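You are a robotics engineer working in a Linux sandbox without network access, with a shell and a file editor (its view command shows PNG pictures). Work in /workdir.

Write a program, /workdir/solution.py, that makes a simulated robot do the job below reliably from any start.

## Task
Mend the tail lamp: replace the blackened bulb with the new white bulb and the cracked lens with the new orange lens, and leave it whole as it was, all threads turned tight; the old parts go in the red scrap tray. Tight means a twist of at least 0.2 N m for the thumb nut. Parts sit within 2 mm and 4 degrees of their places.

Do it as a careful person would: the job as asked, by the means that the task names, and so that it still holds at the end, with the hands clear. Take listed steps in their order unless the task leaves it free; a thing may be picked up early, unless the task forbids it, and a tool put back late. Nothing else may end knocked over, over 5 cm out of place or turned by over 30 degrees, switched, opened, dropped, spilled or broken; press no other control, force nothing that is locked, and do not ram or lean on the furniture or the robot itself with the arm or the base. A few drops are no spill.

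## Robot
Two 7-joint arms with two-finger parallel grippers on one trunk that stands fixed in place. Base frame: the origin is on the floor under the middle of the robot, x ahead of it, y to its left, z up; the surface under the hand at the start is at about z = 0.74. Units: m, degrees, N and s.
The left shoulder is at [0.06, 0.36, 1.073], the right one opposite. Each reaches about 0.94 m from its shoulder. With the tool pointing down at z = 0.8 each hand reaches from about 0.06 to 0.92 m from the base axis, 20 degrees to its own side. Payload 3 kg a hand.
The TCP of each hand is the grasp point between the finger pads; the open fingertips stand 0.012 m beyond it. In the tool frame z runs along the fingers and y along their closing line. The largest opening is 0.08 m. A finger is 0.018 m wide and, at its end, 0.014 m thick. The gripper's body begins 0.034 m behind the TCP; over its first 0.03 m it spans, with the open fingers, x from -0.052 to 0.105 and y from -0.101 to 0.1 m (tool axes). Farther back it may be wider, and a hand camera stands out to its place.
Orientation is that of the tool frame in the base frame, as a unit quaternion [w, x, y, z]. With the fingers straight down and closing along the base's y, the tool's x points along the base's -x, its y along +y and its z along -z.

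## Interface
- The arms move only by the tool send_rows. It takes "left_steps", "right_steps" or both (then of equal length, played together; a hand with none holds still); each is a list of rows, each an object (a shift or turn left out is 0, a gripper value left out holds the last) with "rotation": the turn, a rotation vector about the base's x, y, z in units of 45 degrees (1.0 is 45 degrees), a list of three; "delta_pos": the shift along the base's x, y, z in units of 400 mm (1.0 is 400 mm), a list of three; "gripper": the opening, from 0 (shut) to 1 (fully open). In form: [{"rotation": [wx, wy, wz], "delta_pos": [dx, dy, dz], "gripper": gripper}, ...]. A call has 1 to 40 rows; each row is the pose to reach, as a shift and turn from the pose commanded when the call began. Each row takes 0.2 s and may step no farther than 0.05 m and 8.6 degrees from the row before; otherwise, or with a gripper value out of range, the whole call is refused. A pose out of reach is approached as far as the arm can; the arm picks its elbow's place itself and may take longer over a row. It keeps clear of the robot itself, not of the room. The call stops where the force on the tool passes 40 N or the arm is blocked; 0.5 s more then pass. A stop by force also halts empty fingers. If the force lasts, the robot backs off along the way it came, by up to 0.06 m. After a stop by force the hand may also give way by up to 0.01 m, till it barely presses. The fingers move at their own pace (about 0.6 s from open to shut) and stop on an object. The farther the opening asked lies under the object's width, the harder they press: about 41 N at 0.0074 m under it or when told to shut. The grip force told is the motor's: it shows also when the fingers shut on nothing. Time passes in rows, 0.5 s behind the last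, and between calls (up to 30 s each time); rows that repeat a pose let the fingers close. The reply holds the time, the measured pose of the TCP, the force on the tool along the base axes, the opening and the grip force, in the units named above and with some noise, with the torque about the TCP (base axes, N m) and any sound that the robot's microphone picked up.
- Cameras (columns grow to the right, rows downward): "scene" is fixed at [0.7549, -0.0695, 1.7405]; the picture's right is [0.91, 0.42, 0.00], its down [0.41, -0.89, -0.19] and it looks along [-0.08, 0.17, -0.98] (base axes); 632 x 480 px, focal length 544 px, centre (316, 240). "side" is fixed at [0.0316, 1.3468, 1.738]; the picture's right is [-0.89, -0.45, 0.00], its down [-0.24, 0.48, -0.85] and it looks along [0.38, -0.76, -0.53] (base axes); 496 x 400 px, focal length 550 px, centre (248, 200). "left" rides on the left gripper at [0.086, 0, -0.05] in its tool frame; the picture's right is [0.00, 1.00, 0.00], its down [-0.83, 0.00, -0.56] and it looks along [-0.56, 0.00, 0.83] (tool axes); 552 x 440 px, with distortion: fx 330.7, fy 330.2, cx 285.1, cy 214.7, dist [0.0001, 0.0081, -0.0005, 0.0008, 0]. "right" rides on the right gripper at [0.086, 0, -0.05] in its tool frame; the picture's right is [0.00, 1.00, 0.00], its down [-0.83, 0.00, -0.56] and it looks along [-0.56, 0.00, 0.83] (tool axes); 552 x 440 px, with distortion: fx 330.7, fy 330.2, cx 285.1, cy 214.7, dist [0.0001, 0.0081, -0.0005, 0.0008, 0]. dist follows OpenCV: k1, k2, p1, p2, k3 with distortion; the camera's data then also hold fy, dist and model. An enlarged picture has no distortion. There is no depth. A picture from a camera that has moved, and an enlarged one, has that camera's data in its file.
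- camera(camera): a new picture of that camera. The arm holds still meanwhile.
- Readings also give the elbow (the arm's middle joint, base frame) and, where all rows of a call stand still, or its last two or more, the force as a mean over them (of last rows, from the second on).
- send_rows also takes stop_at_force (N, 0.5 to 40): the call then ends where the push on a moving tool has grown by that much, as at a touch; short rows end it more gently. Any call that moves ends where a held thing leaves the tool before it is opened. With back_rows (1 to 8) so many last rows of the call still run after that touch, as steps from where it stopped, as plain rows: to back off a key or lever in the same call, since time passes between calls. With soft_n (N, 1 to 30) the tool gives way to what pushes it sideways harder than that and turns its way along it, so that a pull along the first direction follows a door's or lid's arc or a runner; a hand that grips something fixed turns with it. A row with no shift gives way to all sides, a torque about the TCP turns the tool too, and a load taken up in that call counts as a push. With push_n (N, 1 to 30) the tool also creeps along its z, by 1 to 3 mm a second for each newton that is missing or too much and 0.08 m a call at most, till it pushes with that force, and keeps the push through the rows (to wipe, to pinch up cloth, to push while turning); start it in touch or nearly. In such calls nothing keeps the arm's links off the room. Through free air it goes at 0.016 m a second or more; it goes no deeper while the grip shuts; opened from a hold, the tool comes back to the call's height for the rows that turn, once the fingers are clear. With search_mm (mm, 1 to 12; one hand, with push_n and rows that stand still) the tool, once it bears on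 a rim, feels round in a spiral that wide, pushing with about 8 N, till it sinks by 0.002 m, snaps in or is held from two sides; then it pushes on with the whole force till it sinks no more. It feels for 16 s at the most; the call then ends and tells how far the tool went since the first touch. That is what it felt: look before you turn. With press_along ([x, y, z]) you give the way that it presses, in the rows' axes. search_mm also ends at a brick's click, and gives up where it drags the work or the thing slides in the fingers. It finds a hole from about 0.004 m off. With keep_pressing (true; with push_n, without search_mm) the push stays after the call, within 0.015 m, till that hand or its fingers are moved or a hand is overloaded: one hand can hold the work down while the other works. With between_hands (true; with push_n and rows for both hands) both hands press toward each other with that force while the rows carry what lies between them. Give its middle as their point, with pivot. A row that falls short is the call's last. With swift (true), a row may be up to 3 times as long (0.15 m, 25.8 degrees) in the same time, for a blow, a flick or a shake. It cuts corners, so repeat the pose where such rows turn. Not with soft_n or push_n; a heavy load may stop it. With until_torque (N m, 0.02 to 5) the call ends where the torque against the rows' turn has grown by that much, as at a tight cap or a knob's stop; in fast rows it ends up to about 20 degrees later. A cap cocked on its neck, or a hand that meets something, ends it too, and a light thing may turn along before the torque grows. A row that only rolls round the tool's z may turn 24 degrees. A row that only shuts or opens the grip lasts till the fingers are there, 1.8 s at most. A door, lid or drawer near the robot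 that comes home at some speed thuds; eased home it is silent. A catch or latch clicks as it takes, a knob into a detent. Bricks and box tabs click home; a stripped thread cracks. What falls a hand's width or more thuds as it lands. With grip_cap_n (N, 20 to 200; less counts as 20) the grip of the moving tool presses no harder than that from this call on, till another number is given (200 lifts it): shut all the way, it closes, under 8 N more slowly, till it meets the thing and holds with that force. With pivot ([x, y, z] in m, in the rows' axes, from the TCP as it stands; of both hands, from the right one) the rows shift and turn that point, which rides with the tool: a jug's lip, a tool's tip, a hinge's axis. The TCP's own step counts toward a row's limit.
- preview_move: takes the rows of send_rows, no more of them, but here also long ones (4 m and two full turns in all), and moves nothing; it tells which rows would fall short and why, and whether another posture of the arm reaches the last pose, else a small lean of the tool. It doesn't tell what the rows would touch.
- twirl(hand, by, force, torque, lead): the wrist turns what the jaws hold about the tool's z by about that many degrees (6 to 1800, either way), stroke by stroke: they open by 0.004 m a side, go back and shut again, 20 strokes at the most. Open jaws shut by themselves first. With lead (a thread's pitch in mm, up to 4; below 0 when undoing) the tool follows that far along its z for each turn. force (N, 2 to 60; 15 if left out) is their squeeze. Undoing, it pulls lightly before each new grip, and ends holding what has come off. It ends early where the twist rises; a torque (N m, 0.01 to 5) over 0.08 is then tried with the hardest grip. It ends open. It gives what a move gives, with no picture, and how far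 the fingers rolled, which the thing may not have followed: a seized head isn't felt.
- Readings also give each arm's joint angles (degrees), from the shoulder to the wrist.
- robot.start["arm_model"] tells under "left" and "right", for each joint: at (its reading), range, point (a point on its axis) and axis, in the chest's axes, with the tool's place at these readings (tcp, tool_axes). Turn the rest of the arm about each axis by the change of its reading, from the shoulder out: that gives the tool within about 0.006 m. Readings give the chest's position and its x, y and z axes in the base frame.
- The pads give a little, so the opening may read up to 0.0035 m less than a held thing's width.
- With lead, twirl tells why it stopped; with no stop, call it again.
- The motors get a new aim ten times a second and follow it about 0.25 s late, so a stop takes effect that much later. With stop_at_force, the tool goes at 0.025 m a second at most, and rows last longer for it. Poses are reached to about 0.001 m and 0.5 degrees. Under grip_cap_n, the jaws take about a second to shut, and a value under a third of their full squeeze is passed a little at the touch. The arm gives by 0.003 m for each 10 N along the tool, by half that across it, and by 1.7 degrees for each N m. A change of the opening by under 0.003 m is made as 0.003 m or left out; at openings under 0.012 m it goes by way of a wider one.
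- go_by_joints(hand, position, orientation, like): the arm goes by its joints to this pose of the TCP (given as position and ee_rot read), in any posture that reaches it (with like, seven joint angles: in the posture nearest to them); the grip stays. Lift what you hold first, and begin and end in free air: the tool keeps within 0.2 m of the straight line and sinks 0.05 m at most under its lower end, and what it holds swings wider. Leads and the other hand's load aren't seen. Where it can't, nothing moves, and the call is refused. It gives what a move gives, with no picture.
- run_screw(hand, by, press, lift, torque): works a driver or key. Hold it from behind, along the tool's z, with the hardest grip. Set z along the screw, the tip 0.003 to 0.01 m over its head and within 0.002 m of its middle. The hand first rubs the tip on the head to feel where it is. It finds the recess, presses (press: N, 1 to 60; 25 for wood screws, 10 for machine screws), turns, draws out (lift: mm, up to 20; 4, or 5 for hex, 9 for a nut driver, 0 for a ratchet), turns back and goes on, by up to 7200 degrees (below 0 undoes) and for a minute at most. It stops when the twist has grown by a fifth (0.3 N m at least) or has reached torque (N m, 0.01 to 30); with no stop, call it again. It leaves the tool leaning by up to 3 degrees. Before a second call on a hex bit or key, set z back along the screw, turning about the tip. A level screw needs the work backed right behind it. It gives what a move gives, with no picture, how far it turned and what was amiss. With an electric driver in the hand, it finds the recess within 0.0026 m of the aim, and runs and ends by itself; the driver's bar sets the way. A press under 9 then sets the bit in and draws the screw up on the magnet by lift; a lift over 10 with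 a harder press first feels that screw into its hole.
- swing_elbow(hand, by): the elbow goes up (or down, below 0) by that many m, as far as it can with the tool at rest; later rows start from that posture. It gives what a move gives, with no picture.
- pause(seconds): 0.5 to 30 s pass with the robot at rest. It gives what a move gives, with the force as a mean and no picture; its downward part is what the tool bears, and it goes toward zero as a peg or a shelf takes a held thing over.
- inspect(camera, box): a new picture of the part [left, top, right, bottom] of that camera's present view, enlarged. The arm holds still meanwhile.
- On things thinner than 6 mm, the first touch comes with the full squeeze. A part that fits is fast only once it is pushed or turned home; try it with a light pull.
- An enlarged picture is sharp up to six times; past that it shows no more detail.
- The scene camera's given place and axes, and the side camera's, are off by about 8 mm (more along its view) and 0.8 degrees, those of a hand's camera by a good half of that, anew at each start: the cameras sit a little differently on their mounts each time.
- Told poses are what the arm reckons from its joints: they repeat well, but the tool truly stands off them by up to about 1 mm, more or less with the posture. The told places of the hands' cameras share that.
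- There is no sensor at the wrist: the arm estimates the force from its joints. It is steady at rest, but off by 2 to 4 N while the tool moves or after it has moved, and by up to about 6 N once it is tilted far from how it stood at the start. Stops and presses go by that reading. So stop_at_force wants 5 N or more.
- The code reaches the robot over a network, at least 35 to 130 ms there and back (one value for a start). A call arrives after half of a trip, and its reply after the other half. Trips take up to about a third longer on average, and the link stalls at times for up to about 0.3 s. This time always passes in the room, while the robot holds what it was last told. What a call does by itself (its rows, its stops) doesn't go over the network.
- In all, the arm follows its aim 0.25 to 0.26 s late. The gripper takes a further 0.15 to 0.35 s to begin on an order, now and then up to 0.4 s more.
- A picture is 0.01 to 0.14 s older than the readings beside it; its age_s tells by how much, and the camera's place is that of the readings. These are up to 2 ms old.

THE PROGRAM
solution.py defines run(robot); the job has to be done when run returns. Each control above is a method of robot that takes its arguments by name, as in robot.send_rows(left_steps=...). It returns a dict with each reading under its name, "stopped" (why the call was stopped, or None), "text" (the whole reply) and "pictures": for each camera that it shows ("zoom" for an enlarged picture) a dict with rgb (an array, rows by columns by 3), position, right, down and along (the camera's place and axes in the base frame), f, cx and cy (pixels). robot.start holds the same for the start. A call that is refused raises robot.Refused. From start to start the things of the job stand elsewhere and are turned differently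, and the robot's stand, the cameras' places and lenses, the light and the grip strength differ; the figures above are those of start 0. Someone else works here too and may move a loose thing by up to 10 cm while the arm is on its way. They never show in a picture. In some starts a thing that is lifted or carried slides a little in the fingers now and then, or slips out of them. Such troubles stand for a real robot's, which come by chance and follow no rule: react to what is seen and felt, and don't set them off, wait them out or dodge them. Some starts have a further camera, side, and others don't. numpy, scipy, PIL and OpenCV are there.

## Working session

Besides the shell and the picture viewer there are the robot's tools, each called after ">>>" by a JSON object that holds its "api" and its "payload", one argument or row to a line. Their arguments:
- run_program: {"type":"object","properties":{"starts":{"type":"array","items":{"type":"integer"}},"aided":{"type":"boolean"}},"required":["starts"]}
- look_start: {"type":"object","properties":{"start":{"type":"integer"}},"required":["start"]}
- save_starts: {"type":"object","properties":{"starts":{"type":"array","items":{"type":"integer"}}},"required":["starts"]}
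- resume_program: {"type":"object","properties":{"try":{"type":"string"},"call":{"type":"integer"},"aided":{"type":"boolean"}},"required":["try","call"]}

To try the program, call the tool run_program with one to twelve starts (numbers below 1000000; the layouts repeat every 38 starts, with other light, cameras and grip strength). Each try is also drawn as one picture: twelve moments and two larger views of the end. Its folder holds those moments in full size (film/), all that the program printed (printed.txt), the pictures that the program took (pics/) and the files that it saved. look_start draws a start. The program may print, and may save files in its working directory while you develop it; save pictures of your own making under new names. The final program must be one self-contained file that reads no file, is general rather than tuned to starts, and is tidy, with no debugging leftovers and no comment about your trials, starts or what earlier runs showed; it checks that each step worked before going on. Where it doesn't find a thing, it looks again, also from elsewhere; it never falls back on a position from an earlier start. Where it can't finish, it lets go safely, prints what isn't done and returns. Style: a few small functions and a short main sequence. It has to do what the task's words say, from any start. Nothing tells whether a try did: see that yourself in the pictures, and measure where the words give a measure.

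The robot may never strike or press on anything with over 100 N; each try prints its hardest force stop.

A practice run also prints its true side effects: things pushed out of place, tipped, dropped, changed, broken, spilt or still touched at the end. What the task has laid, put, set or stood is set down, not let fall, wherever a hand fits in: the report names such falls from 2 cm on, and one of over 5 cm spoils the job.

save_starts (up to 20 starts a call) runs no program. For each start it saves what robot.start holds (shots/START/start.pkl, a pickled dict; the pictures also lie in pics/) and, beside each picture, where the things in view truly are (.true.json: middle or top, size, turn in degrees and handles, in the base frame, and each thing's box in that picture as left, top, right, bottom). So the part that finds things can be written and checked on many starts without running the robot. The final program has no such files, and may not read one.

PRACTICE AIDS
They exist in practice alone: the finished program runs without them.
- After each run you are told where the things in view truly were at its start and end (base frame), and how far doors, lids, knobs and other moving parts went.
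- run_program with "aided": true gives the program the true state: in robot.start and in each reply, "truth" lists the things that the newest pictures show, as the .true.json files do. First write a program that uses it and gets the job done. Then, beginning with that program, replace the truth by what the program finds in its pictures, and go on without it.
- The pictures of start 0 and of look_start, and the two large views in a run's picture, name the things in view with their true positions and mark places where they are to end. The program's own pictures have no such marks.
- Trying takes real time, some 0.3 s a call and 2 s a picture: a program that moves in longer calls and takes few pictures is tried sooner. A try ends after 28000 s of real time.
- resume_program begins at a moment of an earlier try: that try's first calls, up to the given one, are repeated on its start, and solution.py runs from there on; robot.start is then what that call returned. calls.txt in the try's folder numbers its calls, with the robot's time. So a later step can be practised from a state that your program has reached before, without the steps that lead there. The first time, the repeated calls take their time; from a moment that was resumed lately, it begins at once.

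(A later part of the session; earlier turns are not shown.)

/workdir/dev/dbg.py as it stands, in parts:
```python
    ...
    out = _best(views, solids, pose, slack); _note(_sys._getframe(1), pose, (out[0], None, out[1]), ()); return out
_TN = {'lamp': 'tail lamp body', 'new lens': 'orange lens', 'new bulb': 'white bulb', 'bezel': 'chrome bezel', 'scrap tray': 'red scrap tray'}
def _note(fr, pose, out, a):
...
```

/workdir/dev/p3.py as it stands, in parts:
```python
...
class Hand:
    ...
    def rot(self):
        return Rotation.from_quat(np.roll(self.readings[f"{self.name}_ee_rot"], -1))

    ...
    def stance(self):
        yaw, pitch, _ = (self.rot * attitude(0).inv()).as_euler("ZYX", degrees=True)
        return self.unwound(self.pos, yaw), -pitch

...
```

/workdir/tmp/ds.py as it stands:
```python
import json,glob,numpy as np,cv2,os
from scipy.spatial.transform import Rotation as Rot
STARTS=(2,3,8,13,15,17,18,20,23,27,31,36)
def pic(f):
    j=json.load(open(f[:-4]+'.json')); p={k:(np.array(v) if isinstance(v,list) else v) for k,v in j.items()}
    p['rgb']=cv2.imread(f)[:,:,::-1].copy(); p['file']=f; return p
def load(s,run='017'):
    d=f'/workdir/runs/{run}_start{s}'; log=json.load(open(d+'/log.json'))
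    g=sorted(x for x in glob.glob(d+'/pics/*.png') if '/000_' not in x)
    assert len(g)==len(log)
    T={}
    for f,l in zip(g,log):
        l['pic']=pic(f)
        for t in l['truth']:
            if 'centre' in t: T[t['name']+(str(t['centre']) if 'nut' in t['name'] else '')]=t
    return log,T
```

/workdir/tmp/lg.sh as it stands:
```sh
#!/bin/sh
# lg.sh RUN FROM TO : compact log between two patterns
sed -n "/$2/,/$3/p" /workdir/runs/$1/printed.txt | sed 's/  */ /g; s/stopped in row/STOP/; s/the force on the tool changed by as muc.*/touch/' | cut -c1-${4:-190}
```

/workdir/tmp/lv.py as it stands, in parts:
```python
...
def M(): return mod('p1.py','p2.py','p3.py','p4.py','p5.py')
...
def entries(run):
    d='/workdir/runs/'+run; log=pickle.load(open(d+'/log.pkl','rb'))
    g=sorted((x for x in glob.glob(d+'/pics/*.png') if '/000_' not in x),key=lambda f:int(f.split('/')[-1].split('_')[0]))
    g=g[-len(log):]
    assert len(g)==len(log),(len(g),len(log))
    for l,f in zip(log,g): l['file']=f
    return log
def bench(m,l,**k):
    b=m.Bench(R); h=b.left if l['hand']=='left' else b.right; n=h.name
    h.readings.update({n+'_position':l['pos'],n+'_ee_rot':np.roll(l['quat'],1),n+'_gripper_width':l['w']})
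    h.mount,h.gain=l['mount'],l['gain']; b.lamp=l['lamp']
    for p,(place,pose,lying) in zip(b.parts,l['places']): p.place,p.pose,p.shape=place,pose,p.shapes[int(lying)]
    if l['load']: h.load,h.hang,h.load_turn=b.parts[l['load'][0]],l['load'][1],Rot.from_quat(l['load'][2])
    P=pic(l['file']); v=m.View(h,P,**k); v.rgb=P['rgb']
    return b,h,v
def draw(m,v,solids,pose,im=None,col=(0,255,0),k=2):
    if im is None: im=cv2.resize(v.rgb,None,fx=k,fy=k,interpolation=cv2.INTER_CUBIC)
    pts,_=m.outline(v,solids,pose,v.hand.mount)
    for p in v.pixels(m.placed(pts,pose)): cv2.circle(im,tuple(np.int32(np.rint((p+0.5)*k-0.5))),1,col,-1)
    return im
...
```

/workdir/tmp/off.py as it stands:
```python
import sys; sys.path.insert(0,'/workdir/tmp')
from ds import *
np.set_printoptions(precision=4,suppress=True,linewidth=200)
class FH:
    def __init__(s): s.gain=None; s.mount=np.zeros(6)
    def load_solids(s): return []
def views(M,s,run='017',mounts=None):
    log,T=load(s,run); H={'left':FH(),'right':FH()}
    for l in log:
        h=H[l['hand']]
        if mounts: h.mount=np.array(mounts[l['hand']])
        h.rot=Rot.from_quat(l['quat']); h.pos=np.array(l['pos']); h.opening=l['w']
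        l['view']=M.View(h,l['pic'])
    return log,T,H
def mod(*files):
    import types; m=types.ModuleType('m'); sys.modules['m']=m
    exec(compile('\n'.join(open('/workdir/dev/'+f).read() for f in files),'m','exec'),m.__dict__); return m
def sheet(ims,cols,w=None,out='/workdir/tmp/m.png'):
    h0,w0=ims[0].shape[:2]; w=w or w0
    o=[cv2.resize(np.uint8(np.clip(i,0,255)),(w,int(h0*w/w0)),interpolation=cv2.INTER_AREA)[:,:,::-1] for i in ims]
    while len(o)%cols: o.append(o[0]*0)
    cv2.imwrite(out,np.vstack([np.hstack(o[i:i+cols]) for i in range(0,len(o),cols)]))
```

```bash
cd /workdir; for s in 2 15 17 18 27 31 36 8; do echo "--- $s"; grep -E "^[a-z_<>]+:|held|short" runs/024_start$s/printed.txt | sed 's/  */ /g' | cut -c1-150 | awk 'NR<=16'; done
```

```text
--- 2
 561.7 held new bulb true offset [ 0.5 0.3 15.1] hang [-0.6 -0. 5.7] yaw 25.0 -114 tilt 2
 596.9 held new lens true offset [-1.5 0.1 4.4] hang [-0.6 -0. 25.1] yaw -46.0 -114 tilt 0
 636.6 held bezel true offset [-0.6 0.5 9.5] hang [ 0.3 -0. 15. ] yaw -114.0 -114 tilt 0
 663.6 held thumb nut true offset [-0.1 -0.2 7. ] hang [-0. -0. 14.8] yaw -119.0 -114 tilt 0
 845.8 held thumb nut true offset [-0.9 -0.1 6.9] hang [-0.3 -0. 14.6] yaw -128.0 -114 tilt 1
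--- 15
 547.8 held new bulb true offset [ 2.1 -0.3 13.3] hang [-0.1 -0. 5.1] yaw -23.0 -65 tilt 4
fit_bulb: the new bulb doesn't find its socket
fit_bulb: the hand met something on its way to the new bulb
fit_bulb: the hand met something on its way to the new bulb
fit_bulb: the hand met something on its way to the new bulb
 688.2 held new bulb true offset [ 1.9 0.2 14.6] hang [0.5 0. 5.8] yaw 91.0 -65 tilt 1
 720.9 held new lens true offset [-1.3 0.3 3.6] hang [-0.3 0. 24.5] yaw 93.0 -65 tilt 1
 733.9 #368 l offer<fit_lens<attempt [0.6294 0.1409 0.7866] [-64.8 -1. ] F [-1.6, -0.6, 1.6] Tz 0.19 w 0.0441 j3 -5 stopped in row 3 (left hand): it s
 760.9 held bezel true offset [-1. 0.6 9.5] hang [-0.3 -0. 14.4] yaw -65.0 -65 tilt 0
fit_bezel: the bezel doesn't go down over the studs
 810.6 held bezel true offset [-0.9 -0.1 9. ] hang [ 0. -0. 14.2] yaw -65.0 -65 tilt 0
 825.1 #425 l offer<fit_bezel<attempt [0.6561 0.0835 0.7948] [-63.8 -3.5] F [-0.1, -0.3, -2.8] Tz 0.14 w 0.0566 j3 -3 stopped in row 3 (left hand): it
fit_bezel: the bezel doesn't go down over the studs
 850.9 held bezel true offset [-1.9 0.8 8.7] hang [ 0.2 -0. 14.2] yaw -65.0 -65 tilt 0
 864.6 #452 l offer<fit_bezel<attempt [0.6561 0.0854 0.7824] [-64.8 0.1] F [-0.9, 0.7, -1.3] Tz 0.01 w 0.0566 j3 0 stopped in row 3 (left hand): it sa
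 879.6 held thumb nut true offset [1.1 1.1 7.5] hang [ 0.6 0. 14.9] yaw -87.0 -65 tilt 0
--- 17
 493.0 held new bulb true offset [ 2. 0.5 15.6] hang [0.6 0. 5.9] yaw -60.0 -85 tilt 0
 529.8 held new lens true offset [ 0.1 -0.1 4.9] hang [-0. -0. 25.5] yaw -49.0 -84 tilt 0
 567.1 held bezel true offset [ 0.3 -0.2 8.3] hang [-0.1 0. 13.3] yaw -84.0 -84 tilt 0
 593.7 held thumb nut true offset [ 1.3 -0.1 7.3] hang [ 0.5 -0. 14.3] yaw -50.0 -85 tilt 0
 765.6 held thumb nut true offset [ 0.8 -0.4 7.5] hang [ 0. -0. 14.5] yaw -77.0 -84 tilt 0
--- 18
 543.2 held new bulb true offset [ 2.4 -0.4 14.7] hang [-0. 0. 6.1] yaw -60.0 -90 tilt 1
 582.6 #276 l go<set_down<park [0.7208 0.3999 0.7783] [-174.7 -44.9] F [3.3, 2.0, -1.3] Tz -0.2 w 0.0432 j3 -6 ['left hand out of reach, approached as
 584.7 #277 l shift<touch_down<set_down [0.7216 0.3993 0.7667] [-175.2 -44.4] F [3.5, 1.2, 1.9] Tz 0.0 w 0.0432 j3 -7 ['left hand out of reach, approa
 604.6 held new lens true offset [-0.8 -0.1 4.8] hang [-0.2 0. 24.8] yaw 70.0 -90 tilt 0
 618.0 #301 l offer<fit_lens<attempt [0.5981 0.173 0.7868] [-90.3 -0.3] F [1.5, 0.8, 0.5] Tz 0.13 w 0.0439 j3 -51 stopped in row 3 (left hand): it san
 643.6 held bezel true offset [-0.2 -0.3 9.1] hang [-0.1 -0. 14.4] yaw -90.0 -90 tilt 0
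 655.7 #327 l offer<fit_bezel<attempt [0.5952 0.1093 0.7975] [-90.8 -2.9] F [1.1, 0.4, -0.7] Tz 0.12 w 0.0568 j3 -50 stopped in row 3 (left hand): it 
fit_bezel: the bezel doesn't go down over the studs
 680.2 held bezel true offset [0.6 0.1 9.1] hang [ 0.1 0. 14. ] yaw -91.0 -91 tilt 0
fit_bezel: the bezel doesn't go down over the studs
 713.3 held bezel true offset [1.8 0. 8.5] hang [ 0.1 0. 13.8] yaw -91.0 -91 tilt 1
 740.8 held thumb nut true offset [0.2 0.3 7.4] hang [-0.1 -0. 14.5] yaw -114.0 -91 tilt 0
 917.5 held thumb nut true offset [2.4 0.3 7.3] hang [ 0.3 0. 14.7] yaw -89.0 -91 tilt 1
--- 27
 530.9 held new bulb true offset [ 2.5 -0.2 15.4] hang [ 0.1 -0. 5.9] yaw 150.0 -106 tilt 0
 599.0 held new lens true offset [ 0.6 -0.1 4.4] hang [-0.5 0. 24.8] yaw -165.0 -106 tilt 0
 633.6 held bezel true offset [ 0.4 -0.1 9.1] hang [-0.5 0. 14.3] yaw -106.0 -106 tilt 1
 652.2 #318 l offer<fit_bezel<attempt [0.6808 0.0007 0.7826] [-106.6 0.2] F [0.1, 1.7, -0.4] Tz -0.08 w 0.0569 j3 10 stopped in row 3 (left hand): it 
 668.7 held thumb nut true offset [0.9 0.3 6.9] hang [ 0.5 -0. 14.6] yaw -139.0 -106 tilt 1
 874.1 held thumb nut true offset [ 1. -0.8 7.5] hang [-0.3 0. 14.6] yaw -162.0 -106 tilt 0
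 884.4 #438 l offer<screw_on<attempt [ 0.6503 -0.1026 0.7988] [-106.3 -0.4] F [-1.4, 0.4, 0.7] Tz -0.1 w 0.0234 j3 16 stopped in row 3 (left hand): it
--- 31
fit_bulb: the fingers didn't close on the new bulb
 524.3 #229 l go<lower<reach_for [0.9386 0.1696 0.8003] [-171.8 -45.4] F [1.5, -1.3, 2.0] Tz 0.13 w 0.0748 j3 -22 ['left hand out of reach, approached
 525.1 #230 l go<lower<reach_for [0.9382 0.1707 0.7948] [-172. -45.4] F [0.4, 0.3, 2.2] Tz 0.07 w 0.0748 j3 -23 ['left hand out of reach, approached a
fit_bulb: the fingers didn't close on the new bulb
 543.8 #242 l go<lower<reach_for [0.939 0.1706 0.7874] [-191.6 -45.4] F [0.4, -1.7, 2.3] Tz 0.25 w 0.0748 j3 1 ['left hand out of reach, approached as
 544.5 #243 l go<lower<reach_for [0.9383 0.1704 0.7846] [-191.7 -45.4] F [-0.1, -1.4, 2.0] Tz 0.2 w 0.0748 j3 1 ['left hand out of reach, approached a
fit_bulb: the fingers didn't close on the new bulb
 561.6 #255 l go<lower<reach_for [0.94 0.1702 0.8002] [-173.1 -45.3] F [0.7, -1.6, 1.3] Tz 0.16 w 0.0745 j3 -24 ['left hand out of reach, approached a
 562.4 #256 l go<lower<reach_for [0.9386 0.1699 0.7963] [-172.9 -44.8] F [-1.2, -0.4, 1.7] Tz 0.07 w 0.0745 j3 -25 ['left hand out of reach, approache
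fit_bulb: the fingers didn't close on the new bulb
 581.5 #268 l go<lower<reach_for [0.9396 0.17 0.7908] [-191.4 -45. ] F [0.8, -2.4, 0.3] Tz 0.11 w 0.0745 j3 1 ['left hand out of reach, approached as 
 582.3 #269 l go<lower<reach_for [0.9384 0.1709 0.7857] [-191.5 -45.1] F [0.8, -1.3, 0.6] Tz 0.21 w 0.0745 j3 1 ['left hand out of reach, approached a
fit_bulb: the fingers didn't close on the new bulb
--- 36
draw_lamp_near: the lamp didn't slide all the way
 550.6 held new bulb true offset [ 0.3 0.5 16.2] hang [0.2 0. 6.6] yaw -121.0 -90 tilt 1
 583.8 held new lens true offset [-2.1 0.5 4.9] hang [-0.2 -0. 25.3] yaw -68.0 -90 tilt 0
 595.7 #289 l offer<fit_lens<attempt [0.539 0.2372 0.7871] [-89.4 -1. ] F [1.1, 0.2, -0.2] Tz 0.1 w 0.0439 j3 -5 stopped in row 3 (left hand): it sank
 621.8 held bezel true offset [-1.9 0.9 15.6] hang [-0.5 -0. 14.3] yaw -89.0 -89 tilt 0
 636.4 #315 l offer<fit_bezel<attempt [0.5429 0.1742 0.8007] [-89.8 -2.6] F [-0.5, -1.3, -2.0] Tz 0.18 w 0.0565 j3 -6 stopped in row 3 (left hand): it
fit_bezel: the bezel doesn't go down over the studs
 638.2 #317 l shift<back_off<recover [0.5436 0.1732 0.8459] [-89.8 -2.8] F [0.5, -0.2, -0.4] Tz 0.21 w 0.041 j3 -7 stopped in row 2 (left hand): the h
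recovering: the bezel slipped out of the fingers
fit_bezel: the bezel isn't to be seen
fit_bezel: the bezel isn't to be seen
fit_bezel: the bezel isn't to be seen
fit_bezel: the bezel isn't to be seen
--- 8
 543.9 held new bulb true offset [ 1.8 0.7 14.9] hang [0.2 0. 5.7] yaw -29.0 -74 tilt 1
 577.7 held new lens true offset [0.4 0.3 5.1] hang [-0.3 -0. 25.4] yaw 65.0 -74 tilt 0
 589.9 #286 l offer<fit_lens<attempt [0.6386 0.0983 0.7871] [-73.7 -0.5] F [-0.4, 0.6, 2.2] Tz 0.1 w 0.0439 j3 5 stopped in row 3 (left hand): it sank
 619.7 held bezel true offset [0.2 0.5 8.4] hang [-0. -0. 13.7] yaw -73.0 -73 tilt 1
 639.6 #319 l offer<fit_bezel<attempt [0.6538 0.0384 0.801 ] [-73.1 2.4] F [-0.9, 0.0, -2.2] Tz -0.14 w 0.0567 j3 6 stopped in row 3 (left hand): it s
fit_bezel: the bezel doesn't go down over the studs
 665.5 held bezel true offset [0.7 0.2 8.8] hang [ 0.6 0. 13.6] yaw -72.0 -72 tilt 1
 690.0 held thumb nut true offset [ 2. -0. 7.5] hang [ 0.5 -0. 14.9] yaw -79.0 -73 tilt 1
 702.3 #370 l offer<screw_on<attempt [0.6232 0.138 0.7996] [-72.8 -0.5] F [0.7, 0.7, 2.9] Tz -0.02 w 0.0244 j3 7 stopped in row 3 (left hand): it sank
 866.9 #436 l shift<pick<fetch [ 0.5115 -0.0806 0.7798] [-72.5 -0.3] F [-0.3, -0.7, 1.9] Tz -0.02 w 0.0182 j3 12 stopped in row 1 (left hand): the hel
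screw_on: the thumb nut slipped out of the fingers
 896.8 held thumb nut true offset [ 1.4 -0.1 6.7] hang [ 0.5 -0. 14.1] yaw -23.0 -72 tilt 1
```

```bash
cd /workdir && for s in 15 18 8 36 27; do echo "--- $s"; tmp/lg.sh 024_start$s "=====.*fit_bezel" "=====.*screw_on" 175 | grep -E "offer|held|fit track|fit_bezel:" | cut -c1-175 | head -22; done
```

```text
--- 15
 747.4 #379 fit track lamp [0.6582 0.0837 0.74 ] [-424.4 0. 0. ] m 0.84 moved [-0.4 -1. 0. ] ('ERR', [1.2, 0.7], 0.766, -64.0, 0) 
 760.9 held bezel true offset [-1. 0.6 9.5] hang [-0.3 -0. 14.4] yaw -65.0 -65 tilt 0
 760.9 #390 fit track lamp [0.6599 0.0841 0.74 ] [-424.3 0. 0. ] m 0.64 moved [1.7 0.4 0. ] ('ERR', [2.9, 1.1], 0.766, -64.0, 0) 
 765.5 #395 l go<offer<fit_bezel [0.6598 0.085 0.811 ] [-64.4 -0. ] F [-2.3, 0.8, -1.3] Tz 0.01 w 0.0566 j3 -4 
 769.0 #399 l shift<touch_down<offer [0.6595 0.084 0.8084] [-64.4 -0. ] F [-0.5, 2.0, -0.3] Tz -0.05 w 0.0566 j3 -4 STOP 4 (left hand): touch
 786.2 #400 l offer<fit_bezel<attempt [0.6564 0.0851 0.8017] [-64.5 0.1] F [-1.2, 1.4, -1.7] Tz 0.11 w 0.0566 j3 -3 ['the left tool went since the first touch: [-0.0028, 0.001
fit_bezel: the bezel doesn't go down over the studs
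 798.9 #409 fit track lamp [0.6594 0.0836 0.74 ] [-424.6 0. 0. ] m 0.80 moved [-0.5 -0.5 0. ] ('ERR', [1.4, -0.4], 0.766, -64.0, 0) 
 810.6 held bezel true offset [-0.9 -0.1 9. ] hang [ 0. -0. 14.2] yaw -65.0 -65 tilt 0
 810.6 #418 fit track lamp [0.6577 0.0857 0.74 ] [-424.5 0. 0. ] m 0.81 moved [-1.7 2.1 0. ] ('ERR', [-0.3, 1.7], 0.766, -64.0, 0) 
 815.3 #423 l go<offer<fit_bezel [0.6575 0.0855 0.8112] [-64.7 0. ] F [-1.4, 0.5, -1.3] Tz 0.1 w 0.0566 j3 -2 
 816.9 #424 l shift<touch_down<offer [0.6578 0.0862 0.8071] [-64.6 -0.1] F [-1.3, 0.5, -1.6] Tz -0.04 w 0.0566 j3 -2 STOP 5 (left hand): touch
 825.1 #425 l offer<fit_bezel<attempt [0.6561 0.0835 0.7948] [-63.8 -3.5] F [-0.1, -0.3, -2.8] Tz 0.14 w 0.0566 j3 -3 STOP 3 (left hand): it sank and bears again, or is held f
fit_bezel: the bezel doesn't go down over the studs
 837.5 #434 fit track lamp [0.6579 0.0847 0.74 ] [-424.8 0. 0. ] m 0.85 moved [ 0.2 -1. 0. ] ('ERR', [0.9, 0.7], 0.766, -65.0, 0) 
 850.9 held bezel true offset [-1.9 0.8 8.7] hang [ 0.2 -0. 14.2] yaw -65.0 -65 tilt 0
 850.9 #445 fit track lamp [0.6577 0.0851 0.74 ] [-424.5 0. 0. ] m 0.89 moved [-0.2 0.4 0. ] ('ERR', [0.7, 1.1], 0.766, -65.0, 0) 
 855.6 #450 l go<offer<fit_bezel [0.6578 0.0852 0.8114] [-64.8 0.4] F [-1.2, 1.6, -1.4] Tz 0.16 w 0.0566 j3 0 
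 857.1 #451 l shift<touch_down<offer [0.658 0.0849 0.8071] [-64.7 -0. ] F [-1.9, 0.6, -1.8] Tz 0.23 w 0.0566 j3 0 STOP 5 (left hand): touch
 864.6 #452 l offer<fit_bezel<attempt [0.6561 0.0854 0.7824] [-64.8 0.1] F [-0.9, 0.7, -1.3] Tz 0.01 w 0.0566 j3 0 STOP 3 (left hand): it sank and bears again, or is held from
--- 18
 630.1 #310 fit track lamp [0.5984 0.1102 0.74 ] [-449.9 0. 0. ] m 0.89 moved [-1.5 -0.1 0. ] ('ERR', [0.4, -0.8], 0.766, -90.0, 0) 
 643.6 held bezel true offset [-0.2 -0.3 9.1] hang [-0.1 -0. 14.4] yaw -90.0 -90 tilt 0
 643.6 #321 fit track lamp [0.5991 0.1101 0.74 ] [-450.5 0. 0. ] m 0.82 moved [ 0.7 -0.1 0. ] ('ERR', [1.1, -0.9], 0.766, -90.0, 0) 
 646.8 #324 l go<offer<fit_bezel [0.5991 0.1105 0.811 ] [-90. -0.] F [0.3, 0.4, 0.0] Tz 0.1 w 0.0568 j3 -51 
 649.0 #326 l shift<touch_down<offer [0.5988 0.1108 0.8076] [-89.5 -0.2] F [0.2, 1.1, 0.6] Tz 0.08 w 0.0568 j3 -51 STOP 4 (left hand): touch
 655.7 #327 l offer<fit_bezel<attempt [0.5952 0.1093 0.7975] [-90.8 -2.9] F [1.1, 0.4, -0.7] Tz 0.12 w 0.0568 j3 -50 STOP 3 (left hand): it sank and bears again, or is held fr
fit_bezel: the bezel doesn't go down over the studs
 668.7 #336 fit track lamp [0.596 0.1092 0.74 ] [-451. 0. 0.] m 0.87 moved [-3.1 -0.9 0. ] ('ERR', [-0.0, -0.8], 0.766, -91.0, 0) 
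 680.2 held bezel true offset [0.6 0.1 9.1] hang [ 0.1 0. 14. ] yaw -91.0 -91 tilt 0
 680.2 #345 fit track lamp [0.5964 0.1092 0.74 ] [-451.8 0. 0. ] m 0.64 moved [ 0.4 -0. 0. ] ('ERR', [0.4, -0.8], 0.766, -91.0, 0) 
 684.9 #350 l go<offer<fit_bezel [0.5965 0.1089 0.8116] [-91.1 0.2] F [0.2, -0.4, -0.2] Tz 0.01 w 0.0568 j3 -49 
 689.3 #354 l shift<touch_down<offer [0.5959 0.1097 0.7997] [-90.8 0.2] F [-0.3, 1.3, -2.4] Tz 0.16 w 0.0568 j3 -48 STOP 8 (left hand): touch
fit_bezel: the bezel doesn't go down over the studs
 701.6 #363 fit track lamp [0.5957 0.1092 0.74 ] [-451. 0. 0.] m 0.85 moved [-0.7 -0. 0. ] ('ERR', [-0.3, -1.8], 0.766, -91.0, 0) 
 713.3 held bezel true offset [1.8 0. 8.5] hang [ 0.1 0. 13.8] yaw -91.0 -91 tilt 1
 713.3 #372 fit track lamp [0.5963 0.1095 0.74 ] [-451.8 0. 0. ] m 0.70 moved [0.6 0.3 0. ] ('ERR', [0.3, -1.5], 0.766, -91.0, 0) 
 718.0 #377 l go<offer<fit_bezel [0.5967 0.1099 0.8113] [-91.1 -0.2] F [0.4, 0.4, -0.7] Tz 0.16 w 0.0568 j3 -47 
 724.2 #381 l shift<touch_down<offer [0.5966 0.1096 0.7823] [-91.1 -0.1] F [1.9, 1.3, -0.4] Tz 0.1 w 0.0568 j3 -44 STOP 17 (left hand): touch
--- 8
 603.1 #296 fit track lamp [0.6571 0.0384 0.74 ] [-433.3 0. 0. ] m 0.88 moved [-0.9 0.4 0. ] ('ERR', [0.1, -0.6], 0.766, -73.0, 0) 
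 619.7 held bezel true offset [0.2 0.5 8.4] hang [-0. -0. 13.7] yaw -73.0 -73 tilt 1
 619.7 #309 fit track lamp [0.6577 0.0378 0.74 ] [-434. 0. 0.] m 0.72 moved [ 0.6 -0.6 0. ] ('ERR', [0.7, -1.2], 0.766, -73.0, 0) 
 624.5 #314 l go<offer<fit_bezel [0.6579 0.0368 0.8103] [-73.5 0.3] F [-0.7, 0.3, -1.4] Tz 0.03 w 0.0567 j3 5 
 628.4 #318 l shift<touch_down<offer [0.6578 0.037 0.8069] [-73.5 -0.2] F [-0.3, 0.3, -1.2] Tz 0.1 w 0.0567 j3 5 STOP 5 (left hand): touch
 639.6 #319 l offer<fit_bezel<attempt [0.6538 0.0384 0.801 ] [-73.1 2.4] F [-0.9, 0.0, -2.2] Tz -0.14 w 0.0567 j3 6 STOP 3 (left hand): it sank and bears again, or is held fro
fit_bezel: the bezel doesn't go down over the studs
 652.3 #328 fit track lamp [0.6561 0.0378 0.74 ] [-432.7 0. 0. ] m 0.85 moved [-1.6 -0. 0. ] ('ERR', [0.1, -1.2], 0.766, -73.0, 0) 
 665.5 held bezel true offset [0.7 0.2 8.8] hang [ 0.6 0. 13.6] yaw -72.0 -72 tilt 1
 665.5 #339 fit track lamp [0.6551 0.0376 0.74 ] [-432.6 0. 0. ] m 0.73 moved [-1. -0.2 0. ] ('ERR', [-0.9, -1.4], 0.766, -73.0, 0) 
 668.0 #341 l go<offer<fit_bezel [0.6551 0.0367 0.8103] [-72.5 -0.1] F [0.0, 1.3, -2.0] Tz 0.03 w 0.0567 j3 7 
 674.3 #345 l shift<touch_down<offer [0.6554 0.0364 0.7825] [-72.8 0.2] F [1.2, 0.1, -0.5] Tz 0.0 w 0.0567 j3 7 STOP 17 (left hand): touch
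--- 36
 608.8 #300 fit track lamp [0.5395 0.1737 0.74 ] [270.8 0. 0. ] m 0.87 moved [-1.2 -0.1 0. ] ('ERR', [-1.5, -0.3], 0.766, -89.0, 0) 
 621.8 held bezel true offset [-1.9 0.9 15.6] hang [-0.5 -0. 14.3] yaw -89.0 -89 tilt 0
 621.8 #309 fit track lamp [0.5389 0.1746 0.74 ] [271.6 0. 0. ] m 0.76 moved [-0.5 0.9 0. ] ('ERR', [-2.1, 0.6], 0.766, -89.0, 0) 
 626.9 #314 l go<offer<fit_bezel [0.539 0.175 0.8134] [-89.2 -0.2] F [0.3, -0.1, -2.2] Tz 0.12 w 0.0565 j3 -5 STOP 2 (left hand): touch
 636.4 #315 l offer<fit_bezel<attempt [0.5429 0.1742 0.8007] [-89.8 -2.6] F [-0.5, -1.3, -2.0] Tz 0.18 w 0.0565 j3 -6 STOP 3 (left hand): it sank and bears again, or is held f
fit_bezel: the bezel doesn't go down over the studs
 638.2 #317 l shift<back_off<recover [0.5436 0.1732 0.8459] [-89.8 -2.8] F [0.5, -0.2, -0.4] Tz 0.21 w 0.041 j3 -7 STOP 2 (left hand): the held thing left the tool; the comman
 675.1 #341 fit track lamp [0.5398 0.174 0.74 ] [270.9 0. 0. ] m 0.62 moved [ 0.8 -0.6 0. ] ('ERR', [-1.2, -0.0], 0.766, -89.0, 0) 
fit_bezel: the bezel isn't to be seen
 739.0 #382 fit track lamp [0.5401 0.1739 0.74 ] [271. 0. 0.] m 0.63 moved [ 0.3 -0.1 0. ] ('ERR', [-0.9, -0.1], 0.766, -89.0, 0) 
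fit_bezel: the bezel isn't to be seen
 802.3 #423 fit track lamp [0.5404 0.1739 0.74 ] [271. 0. 0.] m 0.63 moved [0.3 0. 0. ] ('ERR', [-0.6, -0.1], 0.766, -89.0, 0) 
fit_bezel: the bezel isn't to be seen
 865.3 #465 fit track lamp [0.5404 0.1736 0.74 ] [270.9 0. 0. ] m 0.61 moved [ 0.1 -0.3 0. ] ('ERR', [-0.6, -0.4], 0.766, -89.0, 0) 
fit_bezel: the bezel isn't to be seen
--- 27
 618.9 #298 fit track lamp [0.6821 0.0019 0.74 ] [-466. 0. 0.] m 0.80 moved [0. 0.3 0. ] ('ERR', [0.1, -1.1], 0.766, -106.0, 0) 
 633.6 held bezel true offset [ 0.4 -0.1 9.1] hang [-0.5 0. 14.3] yaw -106.0 -106 tilt 1
 633.6 #308 fit track lamp [0.6824 0.0009 0.74 ] [-466.5 0. 0. ] m 0.72 moved [ 0.3 -1. 0. ] ('ERR', [0.4, -2.1], 0.766, -106.0, 0) 
 638.4 #313 l go<offer<fit_bezel [0.6823 0.0019 0.8106] [-106.1 0.3] F [-1.0, 0.8, -0.9] Tz -0.02 w 0.0569 j3 10 
 642.3 #317 l shift<touch_down<offer [0.6823 0.0014 0.8075] [-106.3 0.2] F [-0.2, 0.5, -1.7] Tz 0.0 w 0.0569 j3 10 STOP 5 (left hand): touch
 652.2 #318 l offer<fit_bezel<attempt [0.6808 0.0007 0.7826] [-106.6 0.2] F [0.1, 1.7, -0.4] Tz -0.08 w 0.0569 j3 10 STOP 3 (left hand): it sank and bears again, or is held fr
```

```bash
cd /workdir && tmp/lg.sh 024_start15 "held new bulb" "=====.*fit_lens" 190 | grep -v -E "grip<let_go|back_off|m 0\.[0-4]" | head -48; echo; tmp/lg.sh 024_start36 "=====.*draw_lamp" "=====.*unscrew" 190
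```

```text
 547.8 held new bulb true offset [ 2.1 -0.3 13.3] hang [-0.1 -0. 5.1] yaw -23.0 -65 tilt 4
 547.8 #243 fit track lamp [0.6587 0.0847 0.74 ] [-425. 0. 0.] m 0.82 moved [-0.2 0.1 0. ] ('ERR', [0.7, 0.7], 0.766, -65.0, 0) 
 553.6 #248 l go<offer<fit_bulb [0.6322 0.1414 0.8025] [-65.1 0.1] F [-2.0, 2.1, 0.4] Tz 0.02 w 0.0236 j3 -7 
 556.9 #251 l shift<touch_down<offer [0.6325 0.1406 0.7978] [-65.1 0.1] F [0.1, 1.1, 0.4] Tz 0.07 w 0.0236 j3 -7 STOP 6 (left hand): touch
 573.9 #252 l offer<fit_bulb<attempt [0.635 0.1425 0.7949] [-64.3 -0.3] F [-2.8, 2.8, 9.7] Tz 0.12 w 0.0238 j3 -6 ['the left tool went since the first touch: [0.002, 0.0021, -0.0026]']
fit_bulb: the new bulb doesn't find its socket
 575.6 plan set_down [0.5549 0.0551 0.7761] -425.0 0.0
 579.4 #256 l go<set_down<park [0.5551 0.0554 0.7847] [-65.1 0. ] F [-1.5, 1.5, 1.7] Tz 0.07 w 0.0238 j3 -3 
 581.7 #257 l shift<touch_down<set_down [0.555 0.0555 0.7734] [-65.1 0. ] F [-1.1, 1.1, 1.5] Tz 0.14 w 0.0238 j3 -3 STOP 9 (left hand): touch
 585.9 #261 fit track lamp [0.6585 0.0848 0.74 ] [-424.9 0. 0. ] m 0.92 moved [-0.3 0. 0. ] ('ERR', [0.5, 0.8], 0.766, -65.0, 0) 
 585.9 plan reach_for [0.555 0.0554 0.777 ] -404.9 0.0
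 587.7 #263 fit measure new bulb [0.565 0.0392 0.753 ] [123. 0. 0.] m 0.82 moved [-2. -1.2 0. ] ('ERR', [5.0, -7.8], 0.751, 21.0, 80) 
 587.7 plan reach_for [0.565 0.0392 0.759 ] 187.6 -15
 592.0 #265 fit measure new bulb [0.5657 0.0389 0.753 ] [122. 0. 0.] m 0.79 moved [3.7 1.2 0. ] ('ERR', [5.7, -8.1], 0.751, 21.0, 80) 
 596.9 #269 l go<lower<reach_for [0.5656 0.0385 0.769 ] [-173.2 -14.7] F [-2.9, 2.3, 1.3] Tz 0.08 w 0.0747 j3 1 STOP 5 (left hand): touch
fit_bulb: the hand met something on its way to the new bulb
 603.3 #274 fit track lamp [0.6584 0.085 0.74 ] [-425. 0. 0.] m 0.92 moved [-0. 0.2 0. ] ('ERR', [0.4, 1.0], 0.766, -65.0, 0) 
 603.3 plan reach_for [0.5657 0.0389 0.759 ] 187.6 -15
 607.0 #276 fit measure new bulb [0.5655 0.039 0.753 ] [122.3 0. 0. ] m 0.80 moved [1.3 0.1 0. ] ('ERR', [5.5, -8.0], 0.751, 21.0, 80) 
 611.1 #279 l go<lower<reach_for [0.5659 0.0397 0.7687] [-172.2 -15.1] F [-2.9, 3.1, 3.9] Tz -0.05 w 0.0747 j3 0 STOP 5 (left hand): touch
fit_bulb: the hand met something on its way to the new bulb
 617.7 #284 fit track lamp [0.6583 0.0847 0.74 ] [-425. 0. 0.] m 0.93 moved [-0.1 -0.3 0. ] ('ERR', [0.3, 0.7], 0.766, -65.0, 0) 
 617.7 plan reach_for [0.5655 0.039 0.759 ] 187.6 -15
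 621.5 #286 fit measure new bulb [0.5658 0.039 0.753 ] [121.9 0. 0. ] m 0.71 moved [3.3 1.5 0. ] ('ERR', [5.8, -8.0], 0.751, 21.0, 80) 
 625.1 #288 l go<lower<reach_for [0.5665 0.0387 0.7687] [-172.9 -15.3] F [-1.6, 0.5, 1.7] Tz 0.1 w 0.0747 j3 0 STOP 5 (left hand): touch
fit_bulb: the hand met something on its way to the new bulb
 631.6 #293 fit track lamp [0.6586 0.0847 0.74 ] [-425. 0. 0.] m 0.92 moved [0.2 0. 0. ] ('ERR', [0.6, 0.7], 0.766, -65.0, 0) 
 631.6 plan reach_for [0.5658 0.039 0.759 ] 187.6 -15
 635.3 #295 fit measure new bulb [0.5654 0.0387 0.753 ] [122.6 0. 0. ] m 0.83 moved [ 1.7 -1.2 0. ] ('ERR', [5.4, -8.3], 0.751, 21.0, 80) 
 640.2 #299 l go<lower<reach_for [0.5654 0.0393 0.7611] [-171.6 -15. ] F [-1.4, 0.9, 0.9] Tz 0.23 w 0.0747 j3 0 
 643.5 #301 l grip<clasp<pick [0.5662 0.0386 0.7592] [-172.2 -15. ] F [-0.4, 1.5, 1.5] Tz 0.25 w 0.0255 j3 0 
 644.2 #302 l shift<pick<fetch [0.5656 0.0385 0.7837] [-172.2 -15. ] F [-0.5, 2.0, 2.1] Tz 0.01 w 0.0255 j3 2 
 644.2 plan set_down [ 0.5553 -0.1093 0.7592] 248.3 -15
 648.9 #304 l go<set_down<park [ 0.555 -0.1098 0.7683] [-111.3 -14.9] F [-1.3, 2.3, 0.8] Tz -0.04 w 0.0255 j3 -1 
 650.9 #305 l shift<touch_down<set_down [ 0.5554 -0.1101 0.7592] [-111.3 -14.9] F [-1.7, 2.2, 2.9] Tz 0.09 w 0.0255 j3 -1 STOP 7 (left hand): touch
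 653.0 plan reach_for [ 0.5552 -0.1108 0.759 ] 182.6 25.0
 655.6 #309 fit measure new bulb [ 0.5549 -0.1148 0.753 ] [202.9 0. 0. ] m 0.90 moved [2.7 3.5 0. ] ('ERR', [9.9, 4.2], 0.751, 104.0, 80) 
 655.6 plan reach_for [ 0.5549 -0.1148 0.759 ] 202.9 25.0
 656.9 #311 fit measure new bulb [ 0.5549 -0.1146 0.753 ] [202.8 0. 0. ] m 0.80 moved [3. 3.2 0. ] ('ERR', [9.9, 4.4], 0.751, 104.0, 80) 
 663.0 #315 l go<lower<reach_for [ 0.5546 -0.115 0.7607] [-156.9 24.8] F [-0.7, 0.8, 0.7] Tz 0.2 w 0.0414 j3 25 
 665.5 #317 l grip<clasp<pick [ 0.5547 -0.1144 0.7594] [-157.2 25. ] F [-0.8, 1.9, 0.6] Tz 0.07 w 0.0238 j3 25 
 666.4 #318 l shift<pick<fetch [ 0.5547 -0.1143 0.7839] [-157.1 25.1] F [1.0, 0.8, 0.2] Tz 0.22 w 0.0238 j3 26 
 666.4 plan set_down [ 0.5505 -0.0845 0.772 ] -135 -55.0
 671.8 #320 l go<set_down<park [ 0.5499 -0.0844 0.7794] [-134.6 -54.7] F [-1.3, 1.6, 2.4] Tz -0.12 w 0.0238 j3 -15 
 673.3 #321 l shift<touch_down<set_down [ 0.5501 -0.0842 0.7744] [-134.6 -54.7] F [-2.6, 1.7, 3.0] Tz -0.05 w 0.0238 j3 -15 STOP 5 (left hand): touch
 675.6 plan reach_for [ 0.5546 -0.0797 0.777 ] -425.0 0.0
 678.6 #325 fit measure new bulb [ 0.5575 -0.0809 0.771 ] [0. 0. 0.] m 0.98 moved [-1. 1.9 0. ] ('ERR', [1.5, -0.9], 0.762, 90.0, 0) 
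 682.6 #328 l go<lower<reach_for [ 0.5577 -0.0806 0.7789] [-64.8 -0. ] F [-0.6, 1.0, 1.6] Tz 0.22 w 0.0428 j3 -2 

===== 59.5 #35 draw_lamp_near []
 work pose [ 0.5465 0.2981 0.74 265.843 0. 0. ] -> [ 0.5465 0.1631 0.74 -90. 0. 0. ]
 59.5 plan reach_for [0.6443 0.2178 0.759 ] 173.5 0.0
 65.6 #37 fit measure new bulb [0.6596 0.2191 0.771 ] [0. 0. 0.] m 0.24 moved [1.8 1.3 0. ] ('ERR', [23.6, 4.1], 0.751, 141.0, 80) 
 65.6 #37 fit measure new bulb [0.6453 0.218 0.753 ] [197.8 0. 0. ] m 0.94 moved [4.1 3.2 0. ] ('ERR', [9.3, 3.0], 0.751, 141.0, 80) 
 69.0 #39 l go<lower<reach_for [0.6458 0.2179 0.761 ] [-187.5 0.2] F [-0.5, -0.1, 1.1] Tz 0.18 w 0.0749 j3 19 
 73.0 #41 l grip<clasp<pick [0.6455 0.2181 0.7588] [-187.5 -0.4] F [0.4, -0.5, -0.1] Tz 0.25 w 0.0245 j3 18 
 74.0 #42 l shift<pick<draw_lamp_near [0.6452 0.2184 0.7844] [-187.3 -0.4] F [-0.3, -0.5, 0.7] Tz 0.08 w 0.0245 j3 20 
 74.0 plan set_down [0.6902 0.16 0.7588] 172.8 0.0
 77.5 #44 l go<set_down<park [0.6903 0.1608 0.7679] [-187.3 0. ] F [-0.7, -0.9, 0.9] Tz 0.19 w 0.0245 j3 20 
 79.6 #45 l shift<touch_down<set_down [0.6907 0.1608 0.7588] [-187.3 0. ] F [-0.3, -0.4, 1.3] Tz 0.23 w 0.0245 j3 20 STOP 8 (left hand): touch
 80.7 #46 l grip<let_go<set_down [0.6901 0.1606 0.7585] [-187.3 0. ] F [0.0, -0.7, 0.8] Tz 0.27 w 0.0403 j3 20 
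 81.9 #47 l shift<back_off<set_down [0.6896 0.1607 0.8029] [-187.3 0. ] F [0.3, 0.0, 0.0] Tz 0.11 w 0.0403 j3 22 
 85.1 #49 fit track lamp [0.5467 0.2982 0.74 ] [265.9 0. 0. ] m 0.84 moved [0.2 0.1 0. ] ('ERR', [-0.3, 0.2], 0.766, -94.0, 0) 
 85.1 plan slide_lamp [0.5467 0.2982 0.7715] 265.9 0.0
 86.6 #51 fit track lamp [0.5465 0.2979 0.74 ] [265.7 0. 0. ] m 0.88 moved [-0.2 -0.3 0. ] ('ERR', [-0.5, -0.1], 0.766, -94.0, 0) 
 89.6 #52 l go<lower<slide_lamp [0.547 0.2984 0.7735] [-94.4 -0. ] F [-0.5, 0.5, 0.5] Tz 0.2 w 0.0799 j3 8 
 92.0 #54 l grip<clasp<slide_lamp [0.5465 0.2976 0.7716] [-94.4 -0. ] F [0.8, -1.4, 1.1] Tz 0.28 w 0.0641 j3 8 
 95.8 #55 l go<slide_lamp<draw_lamp_near [0.5457 0.2287 0.7714] [-91.9 -0.3] F [-3.7, -4.9, 2.4] Tz 0.24 w 0.0641 j3 8 STOP 16 (left hand): touch
 97.4 #56 l grip<let_go<slide_lamp [0.5452 0.2288 0.7714] [-92.1 -0.3] F [-0.7, -0.8, 0.1] Tz 0.23 w 0.0799 j3 8 
 98.4 #57 l shift<back_off<slide_lamp [0.5459 0.2304 0.8316] [-92.1 -0.3] F [0.3, 0.0, 0.2] Tz 0.02 w 0.0799 j3 11 
 99.8 #59 fit track lamp [0.5441 0.2298 0.74 ] [-452. 0. 0.] m 0.82 moved [-1.6 1.1 0. ] ('ERR', [-0.9, 0.8], 0.766, -92.0, 0) 
draw_lamp_near: the lamp didn't slide all the way
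 101.4 #60 r grip<let_go<recover [ 0.3994 -0.42 1.0402] [0.2 0.3] F [0.9, -2.4, -1.3] Tz 0.25 w 0.0799 j3 -5 
 102.2 #61 l grip<let_go<recover [0.5483 0.2831 0.9203] [-91.9 0.1] F [0.2, -0.1, 1.3] Tz 0.07 w 0.0799 j3 12 
 work pose [ 0.5441 0.2298 0.74 -451.9851 0. 0. ] -> [ 0.5441 0.1698 0.74 -90. 0. 0. ]
 103.0 #63 fit track lamp [0.5444 0.2298 0.74 ] [-452. 0. 0.] m 0.85 moved [ 0.3 -0. 0. ] ('ERR', [-0.6, 0.8], 0.766, -92.0, 0) 
 103.0 plan slide_lamp [0.5444 0.2298 0.7715] -452.0 0.0
 104.5 #65 fit track lamp [0.5442 0.2295 0.74 ] [-452. 0. 0.] m 0.76 moved [-0.2 -0.3 0. ] ('ERR', [-0.8, 0.5], 0.766, -92.0, 0) 
 109.9 #69 l go<lower<slide_lamp [0.544 0.2288 0.7732] [-91.9 0.1] F [0.5, -0.4, 1.4] Tz 0.14 w 0.0799 j3 9 
 112.5 #71 l grip<clasp<slide_lamp [0.5448 0.2297 0.7712] [-92.4 -0.1] F [0.1, 0.3, 2.4] Tz 0.15 w 0.0641 j3 9 
 115.5 #72 l go<slide_lamp<draw_lamp_near [0.5438 0.1722 0.7712] [-90.2 -0.2] F [-0.2, 6.5, 0.9] Tz 0.04 w 0.0641 j3 8 
 117.1 #73 l grip<let_go<slide_lamp [0.5437 0.1722 0.7711] [-90.2 -0.2] F [0.6, 0.1, 0.1] Tz 0.0 w 0.0799 j3 8 
 118.8 #74 l shift<back_off<slide_lamp [0.5438 0.1696 0.8313] [-90. -0.] F [-0.9, -0.4, 0.1] Tz 0.2 w 0.0799 j3 12 
 120.9 #76 fit track lamp [0.543 0.1726 0.74 ] [269.9 0. 0. ] m 0.85 moved [-0.8 0.4 0. ] ('ERR', [-1.0, 0.6], 0.766, -90.0, 0) 
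===== 120.9 #76 unscrew ['thumb nut']
```

```bash
cd /workdir && tmp/lg.sh 024_start31 "=====.*fit_bulb" "fit_bulb:" 230 | grep -v -E "grip<let_go|back_off" | head -20; for s in 2 15; do tmp/lg.sh 024_start$s "=====.*fit_bulb" "held" 200 | grep -E "plan|lower|clasp" | head -8; echo; done;  tmp/lg.sh 024_start18 "=====.*fit_lens" "held" 200 | grep -E "plan|lower|clasp" | head -8; tmp/lg.sh 024_start27 "=====.*fit_lens" "held" 200 | grep -E "plan|lower|clasp" | head -8
```

```text
===== 485.0 #204 fit_bulb []
 490.0 #207 by joints right [12.9, -37.0, -22.4, 155.9, -15.3, 60.2, 2.1] -> [-4.2, -35.0, -5.7, 156.7, -4.0, 58.2, -6.7] None
 495.9 #209 fit track lamp [0.6661 0.0156 0.74 ] [-111.1 0. 0. ] m 0.87 moved [ 1.6 -0.6 0. ] ('ERR', [1.1, -0.4], 0.766, -111.0, 0) 
 495.9 plan reach_for [0.9143 0.1754 0.759 ] 167.8 -45
 499.5 #211 fit measure new bulb [0.9161 0.1758 0.771 ] [0. 0. 0.] m 0.36 moved [-1.2 0.4 0. ] ('ERR', [-2.9, -7.2], 0.751, -9.0, 80) 
 499.5 #211 fit measure new bulb [0.9129 0.1749 0.753 ] [48.9 0. 0. ] m 0.81 moved [1.6 1. 0. ] ('ERR', [-6.1, -8.1], 0.751, -9.0, 80) 
 504.7 #215 l go<lower<reach_for [0.9124 0.1752 0.7605] [-190.4 -45. ] F [-0.7, -1.0, 1.8] Tz 0.16 w 0.0751 j3 11 
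 509.1 #217 l grip<clasp<pick [0.913 0.1747 0.7592] [-190.8 -44.9] F [1.0, -0.4, 2.5] Tz 0.08 w 0.0 j3 11 
fit_bulb: the fingers didn't close on the new bulb
 496.3 plan reach_for [0.8768 0.2866 0.759 ] 174.9 -15
 504.4 #209 l go<lower<reach_for [0.8766 0.2855 0.761 ] [-185.7 -15.2] F [0.8, -1.2, 1.1] Tz 0.17 w 0.0751 j3 30 
 507.8 #211 l grip<clasp<pick [0.8769 0.2859 0.7598] [-185.9 -14.8] F [0.3, -1.9, 3.0] Tz 0.22 w 0.0429 j3 30 
 508.8 plan set_down [0.555 0.4299 0.7598] 84.0 -15
 523.6 plan reach_for [0.5545 0.4297 0.759 ] -4.7 25.0
 526.7 plan reach_for [0.5455 0.4411 0.759 ] 349.6 25.0
 533.7 #226 l go<lower<reach_for [0.545 0.4413 0.7608] [-11.3 24.8] F [1.5, -0.1, 0.3] Tz 0.09 w 0.0422 j3 25 
 536.6 #228 l grip<clasp<pick [0.5455 0.441 0.7585] [-11.2 24.7] F [1.5, -0.7, 0.6] Tz 0.11 w 0.0237 j3 25 

 487.7 plan reach_for [0.9369 0.3059 0.759 ] 156.5 -45
 500.4 #212 l go<lower<reach_for [0.9363 0.3076 0.7615] [-199.4 -45.2] F [-0.3, 1.0, 0.7] Tz 0.07 w 0.042 j3 40 
 502.7 #214 l grip<clasp<pick [0.9357 0.3089 0.759 ] [-199.4 -45.1] F [-0.1, -0.4, 2.1] Tz 0.15 w 0.0238 j3 40 
 503.4 plan set_down [0.645 0.535 0.759] 220.8 -45
 513.0 plan reach_for [0.645 0.5346 0.759 ] 224.3 25.0
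 520.9 #226 l go<lower<reach_for [0.6462 0.5356 0.7608] [-133.5 24.9] F [-0.6, 2.0, 0.5] Tz 0.16 w 0.0428 j3 6 
 523.5 #228 l grip<clasp<pick [0.6474 0.5361 0.7585] [-132.9 25.1] F [0.6, 0.7, -0.2] Tz 0.16 w 0.0238 j3 6 
 524.3 plan set_down [0.6051 0.5336 0.7728] -15 -55.0

 563.4 plan reach_for [0.945 0.3637 0.765 ] 160.2 -45
 572.4 #271 l go<lower<reach_for [0.9444 0.3638 0.7675] [-200.1 -45. ] F [6.8, 2.6, 0.8] Tz -0.26 w 0.062 j3 47 
 575.0 #273 l grip<clasp<pick [0.9437 0.3636 0.765 ] [-200.1 -45. ] F [6.1, 2.5, 0.3] Tz -0.26 w 0.0436 j3 46 
 576.5 plan set_down [0.7195 0.4 0.7651] 185.2 -45
 586.7 plan reach_for [0.7218 0.3995 0.765 ] -360.5 0.0
 597.7 #286 l go<lower<reach_for [0.7198 0.3985 0.7671] [-0. 0.3] F [2.1, 0.0, 3.2] Tz 0.05 w 0.0624 j3 -58 
 600.5 #288 l grip<clasp<pick [0.72 0.398 0.7648] [-0.5 -0.1] F [0.7, -0.6, 2.6] Tz 0.04 w 0.0439 j3 -57 
 565.8 plan reach_for [0.8737 0.2045 0.765 ] 189.2 -26
 574.9 #263 l go<lower<reach_for [0.8726 0.2036 0.7677] [-170.9 -25.6] F [-0.8, 0.1, 0.8] Tz -0.08 w 0.0616 j3 8 
 577.2 #265 l grip<clasp<pick [0.8728 0.2043 0.7651] [-170.9 -26.3] F [-1.1, 1.2, 0.5] Tz -0.01 w 0.0432 j3 7 
 578.1 plan set_down [0.7654 0.2801 0.7653] 189.2 -26
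 586.6 plan reach_for [0.7657 0.2802 0.765 ] -506.0 0.0
 593.1 #277 l go<lower<reach_for [0.7663 0.2784 0.7668] [-146.1 0. ] F [-1.3, 1.3, 1.4] Tz -0.16 w 0.0623 j3 14 
 595.9 #279 l grip<clasp<pick [0.7674 0.2798 0.7648] [-146. 0.] F [-0.8, 2.3, 1.2] Tz -0.17 w 0.0436 j3 14 
```

```bash
cd /workdir/tmp && cat > t2.py <<'EOF'
from lv import *
m=M(); ims=[]
TN={'new lens':'orange lens','new bulb':'white bulb','bezel':'chrome bezel'}
for run,ns in (('024_start15',(243,)),('024_start18',None),('024_start36',(309,))):
    seen=set()
    for l in entries(run):
        if l['load'] and (ns is None or l['n'] in ns) and l['load'][0] not in seen:
            seen.add(l['load'][0])
            if l['load'][0]==0: continue
            b,h,v=bench(m,l,see_load=True); p=h.load
            pose=np.r_[h.pos+h.rot.apply(h.hang),h.stance[0],0,0]
            im=draw(m,v,p.shape.solids,pose); cv2.putText(im,'%s %d %s'%(run,l['n'],p.name),(5,30),0,1,(255,255,0),2); ims.append(im)
sheet(ims,3,640)
EOF
python3 t2.py
```

```text
(no output)
```

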